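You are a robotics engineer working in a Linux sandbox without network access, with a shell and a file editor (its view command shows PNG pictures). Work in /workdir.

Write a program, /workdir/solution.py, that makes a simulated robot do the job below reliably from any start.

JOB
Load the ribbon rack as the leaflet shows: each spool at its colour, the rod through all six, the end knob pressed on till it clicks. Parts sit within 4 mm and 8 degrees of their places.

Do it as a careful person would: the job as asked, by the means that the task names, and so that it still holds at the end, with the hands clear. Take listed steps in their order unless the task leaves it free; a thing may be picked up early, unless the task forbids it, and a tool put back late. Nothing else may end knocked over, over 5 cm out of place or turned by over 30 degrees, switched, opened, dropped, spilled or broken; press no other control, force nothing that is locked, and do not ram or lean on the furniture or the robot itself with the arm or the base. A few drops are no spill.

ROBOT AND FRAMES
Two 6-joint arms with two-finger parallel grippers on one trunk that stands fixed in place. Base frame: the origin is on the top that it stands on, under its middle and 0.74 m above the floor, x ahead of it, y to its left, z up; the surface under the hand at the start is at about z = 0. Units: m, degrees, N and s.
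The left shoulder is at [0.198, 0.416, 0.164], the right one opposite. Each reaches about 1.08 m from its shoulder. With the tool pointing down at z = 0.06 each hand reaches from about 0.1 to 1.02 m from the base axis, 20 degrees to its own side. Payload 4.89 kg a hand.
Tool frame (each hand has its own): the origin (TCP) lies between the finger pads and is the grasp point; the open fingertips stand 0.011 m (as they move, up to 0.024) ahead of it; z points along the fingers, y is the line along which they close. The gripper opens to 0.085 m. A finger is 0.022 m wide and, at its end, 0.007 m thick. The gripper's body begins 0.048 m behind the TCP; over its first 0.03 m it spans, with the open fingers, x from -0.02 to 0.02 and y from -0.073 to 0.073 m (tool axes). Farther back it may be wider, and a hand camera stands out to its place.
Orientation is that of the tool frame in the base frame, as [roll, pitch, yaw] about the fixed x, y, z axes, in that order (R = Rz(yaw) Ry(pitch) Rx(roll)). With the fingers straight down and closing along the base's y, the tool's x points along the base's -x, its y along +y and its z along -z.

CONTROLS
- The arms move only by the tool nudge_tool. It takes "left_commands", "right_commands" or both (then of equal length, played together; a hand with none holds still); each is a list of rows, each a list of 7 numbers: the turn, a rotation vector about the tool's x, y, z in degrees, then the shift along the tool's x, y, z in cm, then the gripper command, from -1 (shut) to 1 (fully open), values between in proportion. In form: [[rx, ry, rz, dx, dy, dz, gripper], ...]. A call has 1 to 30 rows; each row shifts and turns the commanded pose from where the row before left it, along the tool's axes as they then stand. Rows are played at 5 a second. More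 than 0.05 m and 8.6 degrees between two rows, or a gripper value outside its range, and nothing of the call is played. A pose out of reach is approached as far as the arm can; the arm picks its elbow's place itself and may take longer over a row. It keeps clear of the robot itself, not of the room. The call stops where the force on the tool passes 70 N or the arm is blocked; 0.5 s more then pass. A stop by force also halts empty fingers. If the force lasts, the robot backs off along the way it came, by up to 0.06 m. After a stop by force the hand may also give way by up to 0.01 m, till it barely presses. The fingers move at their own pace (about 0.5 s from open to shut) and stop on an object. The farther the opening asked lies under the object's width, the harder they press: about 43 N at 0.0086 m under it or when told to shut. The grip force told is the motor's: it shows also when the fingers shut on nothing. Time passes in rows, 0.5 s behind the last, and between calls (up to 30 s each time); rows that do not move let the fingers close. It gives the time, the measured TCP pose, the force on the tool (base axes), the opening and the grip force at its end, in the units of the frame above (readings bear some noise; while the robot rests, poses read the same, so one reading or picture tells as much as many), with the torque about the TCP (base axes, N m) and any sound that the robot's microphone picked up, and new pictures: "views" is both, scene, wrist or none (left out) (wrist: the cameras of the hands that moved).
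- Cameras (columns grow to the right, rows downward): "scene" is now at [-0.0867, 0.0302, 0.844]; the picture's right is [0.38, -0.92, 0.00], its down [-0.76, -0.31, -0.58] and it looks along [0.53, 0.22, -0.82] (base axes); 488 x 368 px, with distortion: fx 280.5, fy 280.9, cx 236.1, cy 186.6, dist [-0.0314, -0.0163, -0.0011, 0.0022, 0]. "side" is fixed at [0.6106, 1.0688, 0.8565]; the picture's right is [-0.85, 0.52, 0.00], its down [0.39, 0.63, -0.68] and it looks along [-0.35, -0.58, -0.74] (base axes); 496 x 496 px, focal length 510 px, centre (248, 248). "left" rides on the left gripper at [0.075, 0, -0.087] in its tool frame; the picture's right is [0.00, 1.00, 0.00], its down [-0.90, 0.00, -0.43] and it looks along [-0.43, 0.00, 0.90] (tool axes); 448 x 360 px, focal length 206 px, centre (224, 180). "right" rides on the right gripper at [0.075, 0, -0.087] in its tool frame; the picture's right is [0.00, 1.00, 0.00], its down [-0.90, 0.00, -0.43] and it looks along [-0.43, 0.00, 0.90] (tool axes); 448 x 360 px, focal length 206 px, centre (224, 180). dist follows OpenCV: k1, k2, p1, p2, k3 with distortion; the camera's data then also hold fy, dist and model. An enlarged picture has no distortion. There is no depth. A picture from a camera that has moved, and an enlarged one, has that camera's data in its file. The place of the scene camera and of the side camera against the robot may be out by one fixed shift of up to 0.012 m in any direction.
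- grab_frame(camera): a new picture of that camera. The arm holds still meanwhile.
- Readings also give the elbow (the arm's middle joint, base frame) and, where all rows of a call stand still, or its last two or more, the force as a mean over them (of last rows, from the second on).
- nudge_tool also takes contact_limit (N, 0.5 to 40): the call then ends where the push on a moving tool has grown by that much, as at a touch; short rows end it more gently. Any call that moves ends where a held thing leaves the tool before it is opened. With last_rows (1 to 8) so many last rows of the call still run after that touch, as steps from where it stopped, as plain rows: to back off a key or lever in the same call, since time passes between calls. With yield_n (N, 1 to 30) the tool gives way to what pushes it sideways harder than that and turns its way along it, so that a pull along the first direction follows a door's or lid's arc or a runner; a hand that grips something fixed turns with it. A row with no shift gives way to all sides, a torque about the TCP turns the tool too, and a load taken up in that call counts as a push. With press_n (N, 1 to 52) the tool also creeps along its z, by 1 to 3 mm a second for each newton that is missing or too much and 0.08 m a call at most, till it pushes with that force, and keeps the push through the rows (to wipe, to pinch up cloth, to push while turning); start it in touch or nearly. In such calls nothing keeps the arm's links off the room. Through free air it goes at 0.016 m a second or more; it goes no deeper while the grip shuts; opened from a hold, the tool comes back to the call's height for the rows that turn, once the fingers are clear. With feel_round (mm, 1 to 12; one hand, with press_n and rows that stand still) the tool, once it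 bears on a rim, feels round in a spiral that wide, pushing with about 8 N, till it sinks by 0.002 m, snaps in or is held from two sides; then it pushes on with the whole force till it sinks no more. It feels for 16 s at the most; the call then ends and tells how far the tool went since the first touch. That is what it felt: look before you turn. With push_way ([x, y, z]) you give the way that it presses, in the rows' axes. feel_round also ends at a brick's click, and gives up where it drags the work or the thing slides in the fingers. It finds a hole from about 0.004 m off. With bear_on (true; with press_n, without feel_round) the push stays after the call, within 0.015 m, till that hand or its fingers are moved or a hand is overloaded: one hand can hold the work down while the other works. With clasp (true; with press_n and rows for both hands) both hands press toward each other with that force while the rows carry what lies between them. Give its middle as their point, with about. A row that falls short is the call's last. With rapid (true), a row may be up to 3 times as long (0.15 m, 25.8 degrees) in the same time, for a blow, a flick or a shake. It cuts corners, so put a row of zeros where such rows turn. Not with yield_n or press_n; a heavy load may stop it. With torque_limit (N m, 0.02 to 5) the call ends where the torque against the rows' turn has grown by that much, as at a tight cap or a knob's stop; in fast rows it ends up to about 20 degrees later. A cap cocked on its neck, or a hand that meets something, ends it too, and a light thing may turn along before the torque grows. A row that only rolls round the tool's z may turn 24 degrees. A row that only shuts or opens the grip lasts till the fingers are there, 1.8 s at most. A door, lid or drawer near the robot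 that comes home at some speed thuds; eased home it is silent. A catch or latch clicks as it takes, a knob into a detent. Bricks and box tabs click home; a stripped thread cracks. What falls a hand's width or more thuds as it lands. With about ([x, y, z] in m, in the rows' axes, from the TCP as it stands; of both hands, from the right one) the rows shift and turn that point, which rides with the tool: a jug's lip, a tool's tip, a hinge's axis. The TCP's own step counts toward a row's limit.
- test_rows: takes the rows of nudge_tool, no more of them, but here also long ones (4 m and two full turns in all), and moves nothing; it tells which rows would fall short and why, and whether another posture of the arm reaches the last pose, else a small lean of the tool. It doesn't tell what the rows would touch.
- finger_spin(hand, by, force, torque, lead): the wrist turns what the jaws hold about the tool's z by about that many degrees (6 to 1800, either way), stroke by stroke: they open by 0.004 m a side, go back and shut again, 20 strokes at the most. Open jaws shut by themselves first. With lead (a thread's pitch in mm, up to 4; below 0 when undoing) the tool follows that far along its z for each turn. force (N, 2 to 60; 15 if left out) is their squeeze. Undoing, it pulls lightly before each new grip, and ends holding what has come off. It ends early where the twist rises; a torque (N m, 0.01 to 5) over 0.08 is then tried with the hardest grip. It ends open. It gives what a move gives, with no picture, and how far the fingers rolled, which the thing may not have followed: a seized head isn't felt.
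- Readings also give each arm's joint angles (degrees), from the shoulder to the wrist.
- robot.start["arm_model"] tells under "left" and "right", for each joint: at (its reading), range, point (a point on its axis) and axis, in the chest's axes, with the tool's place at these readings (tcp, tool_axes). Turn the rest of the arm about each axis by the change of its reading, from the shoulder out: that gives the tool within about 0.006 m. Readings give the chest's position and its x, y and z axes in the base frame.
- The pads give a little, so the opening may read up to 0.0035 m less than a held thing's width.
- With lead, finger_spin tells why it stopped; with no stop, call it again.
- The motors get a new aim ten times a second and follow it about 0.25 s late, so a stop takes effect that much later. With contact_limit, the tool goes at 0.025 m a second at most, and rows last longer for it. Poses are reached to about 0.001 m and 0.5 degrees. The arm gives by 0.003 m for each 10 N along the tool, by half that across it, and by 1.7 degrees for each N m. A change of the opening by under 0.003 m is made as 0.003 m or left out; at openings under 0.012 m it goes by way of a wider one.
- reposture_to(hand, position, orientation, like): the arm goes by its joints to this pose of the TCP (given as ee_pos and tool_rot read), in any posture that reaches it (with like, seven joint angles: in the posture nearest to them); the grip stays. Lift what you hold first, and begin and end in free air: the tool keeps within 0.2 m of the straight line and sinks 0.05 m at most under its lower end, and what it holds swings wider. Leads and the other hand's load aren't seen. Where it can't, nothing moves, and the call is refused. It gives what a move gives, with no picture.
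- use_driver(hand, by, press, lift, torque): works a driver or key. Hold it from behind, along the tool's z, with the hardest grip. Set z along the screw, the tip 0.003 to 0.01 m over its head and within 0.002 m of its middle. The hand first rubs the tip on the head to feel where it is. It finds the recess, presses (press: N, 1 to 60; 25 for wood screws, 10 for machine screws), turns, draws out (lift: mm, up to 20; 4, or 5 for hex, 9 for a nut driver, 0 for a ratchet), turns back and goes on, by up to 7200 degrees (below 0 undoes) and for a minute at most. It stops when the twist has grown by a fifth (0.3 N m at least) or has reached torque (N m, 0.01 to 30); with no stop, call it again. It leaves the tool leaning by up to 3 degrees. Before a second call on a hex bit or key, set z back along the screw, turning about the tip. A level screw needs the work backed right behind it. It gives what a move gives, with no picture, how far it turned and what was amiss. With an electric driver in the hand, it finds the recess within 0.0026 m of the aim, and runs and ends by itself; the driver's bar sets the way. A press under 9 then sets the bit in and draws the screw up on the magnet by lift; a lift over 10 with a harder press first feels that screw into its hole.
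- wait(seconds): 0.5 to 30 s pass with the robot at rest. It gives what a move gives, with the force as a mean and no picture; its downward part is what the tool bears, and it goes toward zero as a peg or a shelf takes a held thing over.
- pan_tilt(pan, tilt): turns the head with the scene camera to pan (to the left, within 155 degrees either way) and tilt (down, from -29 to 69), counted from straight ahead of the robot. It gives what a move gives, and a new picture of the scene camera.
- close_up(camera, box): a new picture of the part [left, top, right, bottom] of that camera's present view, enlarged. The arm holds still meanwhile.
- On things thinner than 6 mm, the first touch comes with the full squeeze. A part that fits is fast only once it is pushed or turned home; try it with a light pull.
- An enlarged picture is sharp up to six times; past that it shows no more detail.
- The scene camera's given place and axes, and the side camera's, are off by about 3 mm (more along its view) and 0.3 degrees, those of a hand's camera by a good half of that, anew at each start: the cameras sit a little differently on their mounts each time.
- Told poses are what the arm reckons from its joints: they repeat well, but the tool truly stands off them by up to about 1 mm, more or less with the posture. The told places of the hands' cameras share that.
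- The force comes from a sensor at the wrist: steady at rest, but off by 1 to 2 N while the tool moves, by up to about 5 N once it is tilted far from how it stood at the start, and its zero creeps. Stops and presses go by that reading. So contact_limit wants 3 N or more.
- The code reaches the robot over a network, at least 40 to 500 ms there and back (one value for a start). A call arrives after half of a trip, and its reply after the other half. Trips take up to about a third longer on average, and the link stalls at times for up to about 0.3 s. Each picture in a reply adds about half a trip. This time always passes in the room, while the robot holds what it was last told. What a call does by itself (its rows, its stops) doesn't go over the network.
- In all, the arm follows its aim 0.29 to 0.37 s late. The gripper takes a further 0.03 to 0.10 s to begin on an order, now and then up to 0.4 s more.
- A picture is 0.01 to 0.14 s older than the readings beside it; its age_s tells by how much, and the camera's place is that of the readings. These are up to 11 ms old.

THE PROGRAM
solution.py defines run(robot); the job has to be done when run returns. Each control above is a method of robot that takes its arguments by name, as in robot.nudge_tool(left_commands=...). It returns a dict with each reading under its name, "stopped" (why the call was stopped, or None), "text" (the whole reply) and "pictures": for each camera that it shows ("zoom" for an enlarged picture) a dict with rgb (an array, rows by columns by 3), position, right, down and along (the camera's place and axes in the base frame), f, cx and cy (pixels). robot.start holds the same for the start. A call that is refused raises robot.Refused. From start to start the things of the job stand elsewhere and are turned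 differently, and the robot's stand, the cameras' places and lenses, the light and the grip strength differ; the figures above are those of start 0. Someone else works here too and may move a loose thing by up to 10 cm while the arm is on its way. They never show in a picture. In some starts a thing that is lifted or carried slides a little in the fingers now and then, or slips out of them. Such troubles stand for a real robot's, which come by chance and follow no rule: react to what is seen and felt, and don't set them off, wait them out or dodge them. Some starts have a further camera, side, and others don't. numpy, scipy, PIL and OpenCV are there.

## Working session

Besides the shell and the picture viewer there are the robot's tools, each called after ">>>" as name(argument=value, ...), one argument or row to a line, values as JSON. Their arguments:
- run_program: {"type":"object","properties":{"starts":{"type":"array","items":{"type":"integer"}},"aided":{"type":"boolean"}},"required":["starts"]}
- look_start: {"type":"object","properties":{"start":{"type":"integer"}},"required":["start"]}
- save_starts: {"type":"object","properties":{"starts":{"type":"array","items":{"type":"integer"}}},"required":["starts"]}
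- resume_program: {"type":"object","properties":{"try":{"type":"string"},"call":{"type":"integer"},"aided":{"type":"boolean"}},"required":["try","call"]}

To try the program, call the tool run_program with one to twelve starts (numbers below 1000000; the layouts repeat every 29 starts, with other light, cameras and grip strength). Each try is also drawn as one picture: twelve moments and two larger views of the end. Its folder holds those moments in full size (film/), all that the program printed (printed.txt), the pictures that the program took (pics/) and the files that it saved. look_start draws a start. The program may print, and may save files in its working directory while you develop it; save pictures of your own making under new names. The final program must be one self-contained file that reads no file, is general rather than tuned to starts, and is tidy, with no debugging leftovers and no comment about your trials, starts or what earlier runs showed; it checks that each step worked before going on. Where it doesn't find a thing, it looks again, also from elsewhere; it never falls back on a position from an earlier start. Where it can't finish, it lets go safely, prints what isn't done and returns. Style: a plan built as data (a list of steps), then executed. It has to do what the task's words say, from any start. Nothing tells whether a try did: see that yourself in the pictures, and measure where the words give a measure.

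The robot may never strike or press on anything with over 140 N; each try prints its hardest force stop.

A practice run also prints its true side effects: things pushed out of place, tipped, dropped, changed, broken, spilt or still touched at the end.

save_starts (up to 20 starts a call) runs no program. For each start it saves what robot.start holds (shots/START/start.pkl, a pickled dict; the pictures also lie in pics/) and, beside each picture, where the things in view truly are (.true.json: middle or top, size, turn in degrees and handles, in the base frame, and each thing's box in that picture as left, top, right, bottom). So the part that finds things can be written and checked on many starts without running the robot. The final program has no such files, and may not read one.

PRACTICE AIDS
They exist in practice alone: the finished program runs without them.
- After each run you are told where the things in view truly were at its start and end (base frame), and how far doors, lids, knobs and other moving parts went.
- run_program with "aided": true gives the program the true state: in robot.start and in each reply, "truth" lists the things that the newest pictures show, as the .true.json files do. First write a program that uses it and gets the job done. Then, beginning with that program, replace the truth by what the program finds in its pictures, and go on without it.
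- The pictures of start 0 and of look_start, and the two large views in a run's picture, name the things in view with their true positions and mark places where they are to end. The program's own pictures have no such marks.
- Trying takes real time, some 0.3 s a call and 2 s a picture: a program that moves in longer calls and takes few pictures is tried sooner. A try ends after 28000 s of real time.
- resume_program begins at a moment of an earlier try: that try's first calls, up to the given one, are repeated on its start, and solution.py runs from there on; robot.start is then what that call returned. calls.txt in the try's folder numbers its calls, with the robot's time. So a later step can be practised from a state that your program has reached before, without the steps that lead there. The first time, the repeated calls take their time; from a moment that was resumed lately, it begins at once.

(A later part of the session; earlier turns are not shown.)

>>> run_program(
  starts=[400,401,402,403,404,405,406,407,408,409],
)

```text
start 400: the program ran to its end; ended at 596 s after 299 calls; force stops 0; side effects: none; picture: runs/036_start400/film.png
truly, at the start (base frame, m): ribbon rack middle [0.331, 0.36, 0.04], turned -92.0 degrees; red ribbon spool middle [0.212, 0.058, 0.022], turned 167.0 degrees; orange ribbon spool middle [0.354, 0.534, 0.022], turned -92.0 degrees; yellow ribbon spool middle [0.238, 0.197, 0.022], turned -106.0 degrees; green ribbon spool middle [0.252, 0.647, 0.022], turned -65.0 degrees; blue ribbon spool middle [0.377, 0.659, 0.022], turned -92.0 degrees; purple ribbon spool middle [0.266, 0.544, 0.022], turned 134.0 degrees; spool rod middle [0.436, 0.134, 0.03], turned 178.0 degrees; rod end knob middle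 [0.418, 0.443, 0.02], turned -144.0 degrees; storage label middle [0.267, 0.825, 0.075], turned -90.0 degrees; rod rest middle [0.435, 0.137, 0.02], turned -92.0 degrees; label feeder middle [0.293, 0.825, 0.038], turned -90.0 degrees; washing soda box middle [0.317, 0.965, 0.018], turned 3.0 degrees; liner box middle [0.317, 1.05, 0.02], turned -2.0 degrees; ribbon rack leaflet middle [0.615, 0.331, 0.142], turned -92.0 degrees; grey work board middle [0.457, 0.336, 0.005], turned -92.0 degrees
truly, at the end (base frame, m): ribbon rack middle [0.331, 0.363, 0.04], turned -92.0 degrees; red ribbon spool middle [0.34, 0.444, 0.051], turned -2.0 degrees; orange ribbon spool middle [0.339, 0.412, 0.051], turned -2.0 degrees; yellow ribbon spool middle [0.338, 0.38, 0.051], turned -2.0 degrees; green ribbon spool middle [0.337, 0.348, 0.051], turned 178.0 degrees; blue ribbon spool middle [0.335, 0.316, 0.051], turned 178.0 degrees; purple ribbon spool middle [0.334, 0.284, 0.051], turned -2.0 degrees; spool rod middle [0.337, 0.359, 0.053], turned 178.0 degrees; rod end knob middle [0.342, 0.481, 0.053], turned -2.0 degrees; ribbon rack leaflet middle [0.615, 0.331, 0.142], turned -92.0 degrees; grey work board middle [0.457, 0.336, 0.005], turned -92.0 degrees; polishing cloth middle [0.285, -0.185, 0.019], its own corners [[0.326, -0.287, 0.002], [0.292, -0.167, 0.001], [0.291, -0.086, 0.001], [0.172, -0.256, 0.001]], 35% lying open; rod rest middle [0.435, 0.137, 0.02], turned -92.0 degrees
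The rack is loaded and the knob has clicked.

start 401: the program ran to its end; ended at 547 s after 304 calls; force stops 0; side effects: none; picture: runs/036_start401/film.png
truly, at the start (base frame, m): ribbon rack middle [0.334, 0.07, 0.04], turned -91.0 degrees; red ribbon spool middle [0.225, -0.2, 0.022], turned -147.0 degrees; orange ribbon spool middle [0.373, 0.284, 0.022], turned 51.0 degrees; yellow ribbon spool middle [0.197, -0.102, 0.022], turned -5.0 degrees; green ribbon spool middle [0.214, 0.351, 0.022], turned -27.0 degrees; blue ribbon spool middle [0.377, 0.369, 0.022], turned -91.0 degrees; purple ribbon spool middle [0.184, 0.217, 0.018], turned -79.0 degrees; spool rod middle [0.441, -0.155, 0.03], turned 179.0 degrees; rod end knob middle [0.416, 0.177, 0.02], turned 36.0 degrees; storage label middle [0.267, 0.525, 0.075], turned -90.0 degrees; label feeder middle [0.293, 0.525, 0.038], turned -90.0 degrees; washing soda box middle [0.317, 0.665, 0.018], turned 3.0 degrees; ribbon rack leaflet middle [0.619, 0.043, 0.142], turned -91.0 degrees; grey work board middle [0.46, 0.047, 0.005], turned -91.0 degrees; liner box middle [0.317, 0.75, 0.02], turned -2.0 degrees; rod rest middle [0.44, -0.153, 0.02], turned -91.0 degrees
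truly, at the end (base frame, m): ribbon rack middle [0.335, 0.072, 0.04], turned -91.0 degrees; red ribbon spool middle [0.342, 0.153, 0.051], turned -1.0 degrees; orange ribbon spool middle [0.342, 0.121, 0.051], turned -1.0 degrees; yellow ribbon spool middle [0.341, 0.089, 0.051], turned -1.0 degrees; green ribbon spool middle [0.34, 0.057, 0.051], turned 179.0 degrees; blue ribbon spool middle [0.34, 0.026, 0.051], turned 179.0 degrees; purple ribbon spool middle [0.339, -0.006, 0.051], turned -1.0 degrees; spool rod middle [0.341, 0.068, 0.053], turned 179.0 degrees; rod end knob middle [0.343, 0.191, 0.053], turned 179.0 degrees; ribbon rack leaflet middle [0.618, 0.043, 0.142], turned -91.0 degrees; rod rest middle [0.441, -0.153, 0.02], turned -91.0 degrees; grey work board middle [0.46, 0.047, 0.005], turned -91.0 degrees
The rack is loaded and the knob has clicked.

start 402: the program ran to its end; ended at 697 s after 351 calls; force stops 0; side effects: none; picture: runs/036_start402/film.png
truly, at the start (base frame, m): ribbon rack middle [0.362, -0.173, 0.04], turned -170.0 degrees; red ribbon spool middle [0.221, -0.577, 0.022], turned -118.0 degrees; orange ribbon spool middle [0.349, -0.051, 0.022], turned 16.0 degrees; yellow ribbon spool middle [0.202, -0.482, 0.022], turned -44.0 degrees; green ribbon spool middle [0.311, 0.073, 0.022], turned 119.0 degrees; blue ribbon spool middle [0.419, 0.137, 0.02], turned -47.0 degrees; purple ribbon spool middle [0.196, 0.035, 0.019], turned 163.0 degrees; spool rod middle [0.447, -0.467, 0.03], turned 179.0 degrees; rod end knob middle [0.445, 0.016, 0.02], turned -110.0 degrees; ribbon rack leaflet middle [0.623, -0.267, 0.142], turned -91.0 degrees; grey work board middle [0.464, -0.265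, 0.005], turned -91.0 degrees; rod rest middle [0.446, -0.465, 0.02], turned -91.0 degrees; storage label middle [0.267, 0.225, 0.075], turned -90.0 degrees; label feeder middle [0.293, 0.225, 0.038], turned -90.0 degrees; washing soda box middle [0.317, 0.365, 0.018], turned 3.0 degrees
truly, at the end (base frame, m): ribbon rack middle [0.34, -0.26, 0.04], turned -91.0 degrees; red ribbon spool middle [0.347, -0.18, 0.051], turned -1.0 degrees; orange ribbon spool middle [0.347, -0.212, 0.051], turned 179.0 degrees; yellow ribbon spool middle [0.346, -0.244, 0.051], turned -1.0 degrees; green ribbon spool middle [0.346, -0.276, 0.051], turned -1.0 degrees; blue ribbon spool middle [0.345, -0.308, 0.051], turned -1.0 degrees; purple ribbon spool middle [0.345, -0.34, 0.051], turned -1.0 degrees; spool rod middle [0.346, -0.265, 0.053], turned 179.0 degrees; rod end knob middle [0.348, -0.142, 0.053], turned 179.0 degrees; carton leaflet middle [0.516, 0.54, 0.133], turned -90.0 degrees; grey work board middle [0.464, -0.265, 0.005], turned -91.0 degrees; ribbon rack leaflet middle [0.623, -0.267, 0.142], turned -91.0 degrees; liner box middle [0.317, 0.45, 0.02], turned -2.0 degrees
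Could not put the orange spool at its dot: the orange spool has slipped out of the fingers.
The rack is loaded and the knob has clicked.

start 403: the program ran to its end; ended at 629 s after 310 calls; force stops 0; side effects: none; picture: runs/036_start403/film.png
truly, at the start (base frame, m): ribbon rack middle [0.335, 0.359, 0.04], turned -91.0 degrees; red ribbon spool middle [0.289, 0.076, 0.022], turned -140.0 degrees; orange ribbon spool middle [0.364, 0.529, 0.022], turned -69.0 degrees; yellow ribbon spool middle [0.293, 0.183, 0.022], turned 163.0 degrees; green ribbon spool middle [0.216, 0.664, 0.022], turned -121.0 degrees; blue ribbon spool middle [0.379, 0.658, 0.022], turned -91.0 degrees; purple ribbon spool middle [0.253, 0.577, 0.022], turned 166.0 degrees; spool rod middle [0.441, 0.134, 0.03], turned 179.0 degrees; rod end knob middle [0.435, 0.586, 0.02], turned 112.0 degrees; storage label middle [0.267, 0.825, 0.075], turned -90.0 degrees; label feeder middle [0.293, 0.825, 0.038], turned -90.0 degrees; washing soda box middle [0.317, 0.965, 0.018], turned 3.0 degrees; rod rest middle [0.44, 0.136, 0.02], turned -91.0 degrees; liner box middle [0.317, 1.05, 0.02], turned -2.0 degrees; polishing cloth middle [0.285, -0.185, 0.019], its own corners [[0.326, -0.287, 0.002], [0.292, -0.167, 0.001], [0.291, -0.086, 0.001], [0.172, -0.256, 0.001]], 35% lying open; grey work board middle [0.46, 0.336, 0.005], turned -91.0 degrees
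truly, at the end (base frame, m): ribbon rack middle [0.335, 0.363, 0.04], turned -92.0 degrees; red ribbon spool middle [0.343, 0.443, 0.051], turned -2.0 degrees; orange ribbon spool middle [0.342, 0.411, 0.051], turned -2.0 degrees; yellow ribbon spool middle [0.341, 0.379, 0.051], turned -1.0 degrees; green ribbon spool middle [0.34, 0.346, 0.051], turned 178.0 degrees; blue ribbon spool middle [0.34, 0.315, 0.051], turned 178.0 degrees; purple ribbon spool middle [0.339, 0.284, 0.051], turned -2.0 degrees; spool rod middle [0.341, 0.358, 0.053], turned 178.0 degrees; rod end knob middle [0.344, 0.481, 0.053], turned 178.0 degrees; ribbon rack leaflet middle [0.619, 0.332, 0.142], turned -91.0 degrees; grey work board middle [0.46, 0.336, 0.005], turned -91.0 degrees; polishing cloth middle [0.285, -0.185, 0.019], its own corners [[0.326, -0.287, 0.002], [0.292, -0.167, 0.001], [0.291, -0.086, 0.001], [0.172, -0.256, 0.001]], 35% lying open; rod rest middle [0.44, 0.136, 0.02], turned -91.0 degrees
The rack is loaded and the knob has clicked.

start 404: the program ran to its end; ended at 583 s after 310 calls; force stops 0; side effects: none; picture: runs/036_start404/film.png
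truly, at the start (base frame, m): ribbon rack middle [0.379, -0.237, 0.04], turned -169.0 degrees; red ribbon spool middle [0.332, -0.603, 0.022], turned -128.0 degrees; orange ribbon spool middle [0.379, -0.024, 0.022], turned -90.0 degrees; yellow ribbon spool middle [0.203, -0.502, 0.02], turned 159.0 degrees; green ribbon spool middle [0.209, 0.082, 0.022], turned 169.0 degrees; blue ribbon spool middle [0.398, 0.093, 0.022], turned 18.0 degrees; purple ribbon spool middle [0.295, -0.058, 0.022], turned 72.0 degrees; spool rod middle [0.457, -0.446, 0.03], turned -180.0 degrees; rod end knob middle [0.422, -0.086, 0.02], turned 35.0 degrees; rod rest middle [0.457, -0.443, 0.02], turned -90.0 degrees; ribbon rack leaflet middle [0.629, -0.242, 0.142], turned -90.0 degrees; grey work board middle [0.47, -0.243, 0.005], turned -90.0 degrees; storage label middle [0.267, 0.225, 0.075], turned -90.0 degrees; label feeder middle [0.293, 0.225, 0.038], turned -90.0 degrees
truly, at the end (base frame, m): ribbon rack middle [0.363, -0.253, 0.04], turned -90.0 degrees; red ribbon spool middle [0.369, -0.173, 0.051], turned -180.0 degrees; orange ribbon spool middle [0.369, -0.205, 0.051], turned 0.0 degrees; yellow ribbon spool middle [0.369, -0.237, 0.051], turned -180.0 degrees; green ribbon spool middle [0.369, -0.269, 0.051], turned -180.0 degrees; blue ribbon spool middle [0.369, -0.302, 0.051], turned 0.0 degrees; purple ribbon spool middle [0.369, -0.333, 0.051], turned 0.0 degrees; spool rod middle [0.369, -0.258, 0.053], turned -180.0 degrees; rod end knob middle [0.368, -0.136, 0.053], turned -180.0 degrees; carton leaflet middle [0.515, 0.54, 0.133], turned -90.0 degrees; grey work board middle [0.47, -0.243, 0.005], turned -90.0 degrees; ribbon rack leaflet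 middle [0.629, -0.242, 0.142], turned -90.0 degrees; liner box middle [0.317, 0.45, 0.02], turned -2.0 degrees; rod rest middle [0.457, -0.443, 0.02], turned -90.0 degrees
The rack is loaded and the knob has clicked.

start 405: the program ran to its end; ended at 617 s after 326 calls; force stops 0; side effects: none; picture: runs/036_start405/film.png
truly, at the start (base frame, m): ribbon rack middle [0.32, 0.34, 0.04], turned -89.0 degrees; red ribbon spool middle [0.311, 0.038, 0.022], turned -138.0 degrees; orange ribbon spool middle [0.345, 0.5, 0.022], turned -97.0 degrees; yellow ribbon spool middle [0.226, 0.213, 0.022], turned 120.0 degrees; green ribbon spool middle [0.277, 0.61, 0.022], turned -79.0 degrees; blue ribbon spool middle [0.383, 0.621, 0.022], turned 176.0 degrees; purple ribbon spool middle [0.211, 0.465, 0.022], turned -53.0 degrees; spool rod middle [0.436, 0.119, 0.03], turned -179.0 degrees; rod end knob middle [0.428, 0.448, 0.02], turned -166.0 degrees; storage label middle [0.267, 0.825, 0.075], turned -90.0 degrees; rod rest middle [0.435, 0.122, 0.02], turned -89.0 degrees; label feeder middle [0.293, 0.825, 0.038], turned -90.0 degrees; washing soda box middle [0.317, 0.965, 0.018], turned 3.0 degrees; liner box middle [0.317, 1.05, 0.02], turned -2.0 degrees; polishing cloth middle [0.285, -0.185, 0.019], its own corners [[0.326, -0.287, 0.002], [0.292, -0.167, 0.001], [0.291, -0.086, 0.001], [0.172, -0.256, 0.001]], 35% lying open; grey work board middle [0.447, 0.322, 0.005], turned -89.0 degrees
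truly, at the end (base frame, m): ribbon rack middle [0.339, 0.328, 0.04], turned -89.0 degrees; red ribbon spool middle [0.343, 0.409, 0.051], turned 1.0 degrees; orange ribbon spool middle [0.344, 0.377, 0.051], turned 1.0 degrees; yellow ribbon spool middle [0.344, 0.345, 0.051], turned 1.0 degrees; green ribbon spool middle [0.345, 0.311, 0.051], turned -179.0 degrees; blue ribbon spool middle [0.346, 0.281, 0.051], turned 1.0 degrees; purple ribbon spool middle [0.346, 0.249, 0.051], turned -179.0 degrees; spool rod middle [0.345, 0.323, 0.053], turned -179.0 degrees; rod end knob middle [0.343, 0.446, 0.053], turned 1.0 degrees; ribbon rack leaflet middle [0.605, 0.324, 0.142], turned -89.0 degrees; grey work board middle [0.447, 0.322, 0.005], turned -89.0 degrees; polishing cloth middle [0.285, -0.185, 0.019], its own corners [[0.326, -0.287, 0.002], [0.292, -0.167, 0.001], [0.291, -0.086, 0.001], [0.172, -0.256, 0.001]], 35% lying open; rod rest middle [0.435, 0.122, 0.02], turned -89.0 degrees
The rack is loaded and the knob has clicked.

start 406: the program ran to its end; ended at 618 s after 323 calls; force stops 0; side effects: none; picture: runs/036_start406/film.png
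truly, at the start (base frame, m): ribbon rack middle [0.338, 0.327, 0.04], turned -107.0 degrees; red ribbon spool middle [0.203, 0.082, 0.02], turned -100.0 degrees; orange ribbon spool middle [0.399, 0.531, 0.022], turned 61.0 degrees; yellow ribbon spool middle [0.197, 0.18, 0.019], turned 55.0 degrees; green ribbon spool middle [0.319, 0.666, 0.022], turned 77.0 degrees; blue ribbon spool middle [0.4, 0.697, 0.022], turned 5.0 degrees; purple ribbon spool middle [0.256, 0.584, 0.022], turned 95.0 degrees; spool rod middle [0.458, 0.138, 0.03], turned 180.0 degrees; rod end knob middle [0.487, 0.533, 0.02], turned 115.0 degrees; rod rest middle [0.457, 0.14, 0.02], turned -90.0 degrees; polishing cloth middle [0.285, -0.185, 0.019], its own corners [[0.326, -0.287, 0.002], [0.292, -0.167, 0.001], [0.291, -0.086, 0.001], [0.172, -0.256, 0.001]], 35% lying open; grey work board middle [0.472, 0.34, 0.005], turned -90.0 degrees; ribbon rack leaflet middle [0.631, 0.34, 0.142], turned -90.0 degrees; storage label middle [0.267, 0.825, 0.075], turned -90.0 degrees; label feeder middle [0.293, 0.825, 0.038], turned -90.0 degrees
truly, at the end (base frame, m): ribbon rack middle [0.363, 0.343, 0.04], turned -90.0 degrees; red ribbon spool middle [0.368, 0.424, 0.051], turned 0.0 degrees; orange ribbon spool middle [0.368, 0.392, 0.051], turned 0.0 degrees; yellow ribbon spool middle [0.368, 0.36, 0.051], turned -180.0 degrees; green ribbon spool middle [0.368, 0.326, 0.051], turned 0.0 degrees; blue ribbon spool middle [0.368, 0.295, 0.051], turned 0.0 degrees; purple ribbon spool middle [0.368, 0.262, 0.051], turned 0.0 degrees; spool rod middle [0.368, 0.338, 0.053], turned -180.0 degrees; rod end knob middle [0.368, 0.461, 0.053], turned 0.0 degrees; ribbon rack leaflet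 middle [0.631, 0.34, 0.142], turned -90.0 degrees; grey work board middle [0.472, 0.34, 0.005], turned -90.0 degrees; polishing cloth middle [0.285, -0.185, 0.019], its own corners [[0.326, -0.287, 0.002], [0.292, -0.167, 0.001], [0.291, -0.086, 0.001], [0.172, -0.256, 0.001]], 35% lying open; rod rest middle [0.458, 0.14, 0.02], turned -90.0 degrees
The rack is loaded and the knob has clicked.

start 407: the program ran to its end; ended at 668 s after 327 calls; force stops 0; side effects: none; picture: runs/036_start407/film.png
truly, at the start (base frame, m): ribbon rack middle [0.311, -0.166, 0.04], turned -14.0 degrees; red ribbon spool middle [0.187, -0.589, 0.018], turned -24.0 degrees; orange ribbon spool middle [0.371, -0.031, 0.022], turned -90.0 degrees; yellow ribbon spool middle [0.198, -0.483, 0.021], turned 0.0 degrees; green ribbon spool middle [0.212, 0.09, 0.022], turned -73.0 degrees; blue ribbon spool middle [0.383, 0.052, 0.022], turned -117.0 degrees; purple ribbon spool middle [0.204, -0.035, 0.022], turned -121.0 degrees; spool rod middle [0.451, -0.453, 0.03], turned -180.0 degrees; rod end knob middle [0.463, -0.003, 0.02], turned -45.0 degrees; ribbon rack leaflet middle [0.622, -0.249, 0.142], turned -90.0 degrees; grey work board middle [0.463, -0.25, 0.005], turned -90.0 degrees; rod rest middle [0.45, -0.45, 0.02], turned -90.0 degrees; storage label middle [0.267, 0.225, 0.075], turned -90.0 degrees; label feeder middle [0.293, 0.225, 0.038], turned -90.0 degrees; washing soda box middle [0.317, 0.365, 0.018], turned 3.0 degrees
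truly, at the end (base frame, m): ribbon rack middle [0.352, -0.246, 0.04], turned -89.0 degrees; red ribbon spool middle [0.356, -0.164, 0.051], turned 1.0 degrees; orange ribbon spool middle [0.357, -0.197, 0.051], turned 1.0 degrees; yellow ribbon spool middle [0.357, -0.228, 0.051], turned 1.0 degrees; green ribbon spool middle [0.358, -0.26, 0.051], turned -179.0 degrees; blue ribbon spool middle [0.358, -0.292, 0.051], turned -179.0 degrees; purple ribbon spool middle [0.359, -0.324, 0.051], turned -179.0 degrees; spool rod middle [0.358, -0.249, 0.053], turned -179.0 degrees; rod end knob middle [0.356, -0.127, 0.053], turned 1.0 degrees; carton leaflet middle [0.516, 0.54, 0.133], turned -90.0 degrees; grey work board middle [0.463, -0.25, 0.005], turned -90.0 degrees; ribbon rack leaflet middle [0.622, -0.249, 0.142], turned -90.0 degrees; liner box middle [0.317, 0.45, 0.02], turned -2.0 degrees
The rack is loaded and the knob has clicked.

start 408: the program ran to its end; ended at 638 s after 326 calls; force stops 0; side effects: none; picture: runs/036_start408/film.png
truly, at the start (base frame, m): ribbon rack middle [0.375, 0.44, 0.04], turned -86.0 degrees; red ribbon spool middle [0.254, 0.014, 0.022], turned 169.0 degrees; orange ribbon spool middle [0.38, 0.615, 0.022], turned -75.0 degrees; yellow ribbon spool middle [0.215, 0.13, 0.022], turned -79.0 degrees; green ribbon spool middle [0.244, 0.711, 0.022], turned -90.0 degrees; blue ribbon spool middle [0.392, 0.701, 0.022], turned -105.0 degrees; purple ribbon spool middle [0.217, 0.599, 0.022], turned 103.0 degrees; spool rod middle [0.452, 0.154, 0.03], turned 180.0 degrees; rod end knob middle [0.464, 0.654, 0.02], turned 41.0 degrees; rod rest middle [0.451, 0.156, 0.02], turned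 -90.0 degrees; storage label middle [0.267, 0.825, 0.075], turned -90.0 degrees; label feeder middle [0.293, 0.825, 0.038], turned -90.0 degrees; washing soda box middle [0.317, 0.965, 0.018], turned 3.0 degrees; liner box middle [0.317, 1.05, 0.02], turned -2.0 degrees; polishing cloth middle [0.285, -0.185, 0.019], its own corners [[0.326, -0.287, 0.002], [0.292, -0.167, 0.001], [0.291, -0.086, 0.001], [0.172, -0.256, 0.001]], 35% lying open; ribbon rack leaflet middle [0.627, 0.355, 0.142], turned -90.0 degrees
truly, at the end (base frame, m): ribbon rack middle [0.369, 0.404, 0.04], turned -90.0 degrees; red ribbon spool middle [0.375, 0.485, 0.051], turned 180.0 degrees; orange ribbon spool middle [0.375, 0.453, 0.051], turned 180.0 degrees; yellow ribbon spool middle [0.375, 0.421, 0.051], turned 0.0 degrees; green ribbon spool middle [0.375, 0.389, 0.051], turned 180.0 degrees; blue ribbon spool middle [0.375, 0.357, 0.051], turned 180.0 degrees; purple ribbon spool middle [0.375, 0.325, 0.051], turned 0.0 degrees; spool rod middle [0.375, 0.4, 0.053], turned 180.0 degrees; rod end knob middle [0.375, 0.523, 0.053], turned 180.0 degrees; ribbon rack leaflet middle [0.627, 0.355, 0.142], turned -90.0 degrees; grey work board middle [0.468, 0.356, 0.005], turned -90.0 degrees; polishing cloth middle [0.285, -0.185, 0.019], its own corners [[0.326, -0.287, 0.002], [0.292, -0.167, 0.001], [0.291, -0.086, 0.001], [0.172, -0.256, 0.001]], 35% lying open; rod rest middle [0.452, 0.156, 0.02], turned -90.0 degrees
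The rack is loaded and the knob has clicked.

start 409: the program ran to its end; ended at 794 s after 348 calls; force stops 0; side effects: none; picture: runs/036_start409/film.png
truly, at the start (base frame, m): ribbon rack middle [0.326, 0.366, 0.04], turned -19.0 degrees; red ribbon spool middle [0.22, 0.036, 0.022], turned 105.0 degrees; orange ribbon spool middle [0.398, 0.535, 0.022], turned -147.0 degrees; yellow ribbon spool middle [0.275, 0.231, 0.022], turned 107.0 degrees; green ribbon spool middle [0.203, 0.639, 0.02], turned -148.0 degrees; blue ribbon spool middle [0.411, 0.688, 0.022], turned 73.0 degrees; purple ribbon spool middle [0.294, 0.546, 0.022], turned 171.0 degrees; spool rod middle [0.458, 0.138, 0.03], turned 180.0 degrees; rod end knob middle [0.437, 0.614, 0.02], turned -21.0 degrees; rod rest middle [0.457, 0.14, 0.02], turned -90.0 degrees; storage label middle [0.267, 0.825, 0.075], turned -90.0 degrees; label feeder middle [0.293, 0.825, 0.038], turned -90.0 degrees; washing soda box middle [0.317, 0.965, 0.018], turned 3.0 degrees; liner box middle [0.317, 1.05, 0.02], turned -2.0 degrees; ribbon rack leaflet middle [0.631, 0.34, 0.142], turned -90.0 degrees; grey work board middle [0.472, 0.34, 0.005], turned -90.0 degrees
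truly, at the end (base frame, m): ribbon rack middle [0.392, 0.354, 0.04], turned -90.0 degrees; red ribbon spool middle [0.398, 0.435, 0.051], turned -180.0 degrees; orange ribbon spool middle [0.398, 0.403, 0.051], turned -180.0 degrees; yellow ribbon spool middle [0.398, 0.371, 0.051], turned 0.0 degrees; green ribbon spool middle [0.398, 0.339, 0.051], turned -180.0 degrees; blue ribbon spool middle [0.398, 0.307, 0.051], turned 0.0 degrees; purple ribbon spool middle [0.398, 0.275, 0.051], turned 0.0 degrees; spool rod middle [0.398, 0.349, 0.053], turned -180.0 degrees; rod end knob middle [0.398, 0.472, 0.053], turned -180.0 degrees; ribbon rack leaflet middle [0.631, 0.34, 0.142], turned -90.0 degrees; grey work board middle [0.472, 0.34, 0.005], turned -90.0 degrees; polishing cloth middle [0.285, -0.185, 0.019], its own corners [[0.326, -0.287, 0.002], [0.292, -0.167, 0.001], [0.291, -0.086, 0.001], [0.172, -0.256, 0.001]], 35% lying open; rod rest middle [0.457, 0.14, 0.02], turned -90.0 degrees
Could not stand the rack where both ends can be reached: the rack has slipped out of the fingers.
The rack is loaded and the knob has clicked.
```

```bash
cd /workdir && ls runs/036_start409 runs/036_start409/film
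```

```text
runs/036_start409:
calls.txt
film
film.png
pics
printed.txt
solution.py

runs/036_start409/film:
00_0s.png
01_30s.png
02_80s.png
03_110s.png
04_138s.png
05_193s.png
06_245s.png
07_340s.png
08_422s.png
09_528s.png
10_728s.png
11_794s.png
```

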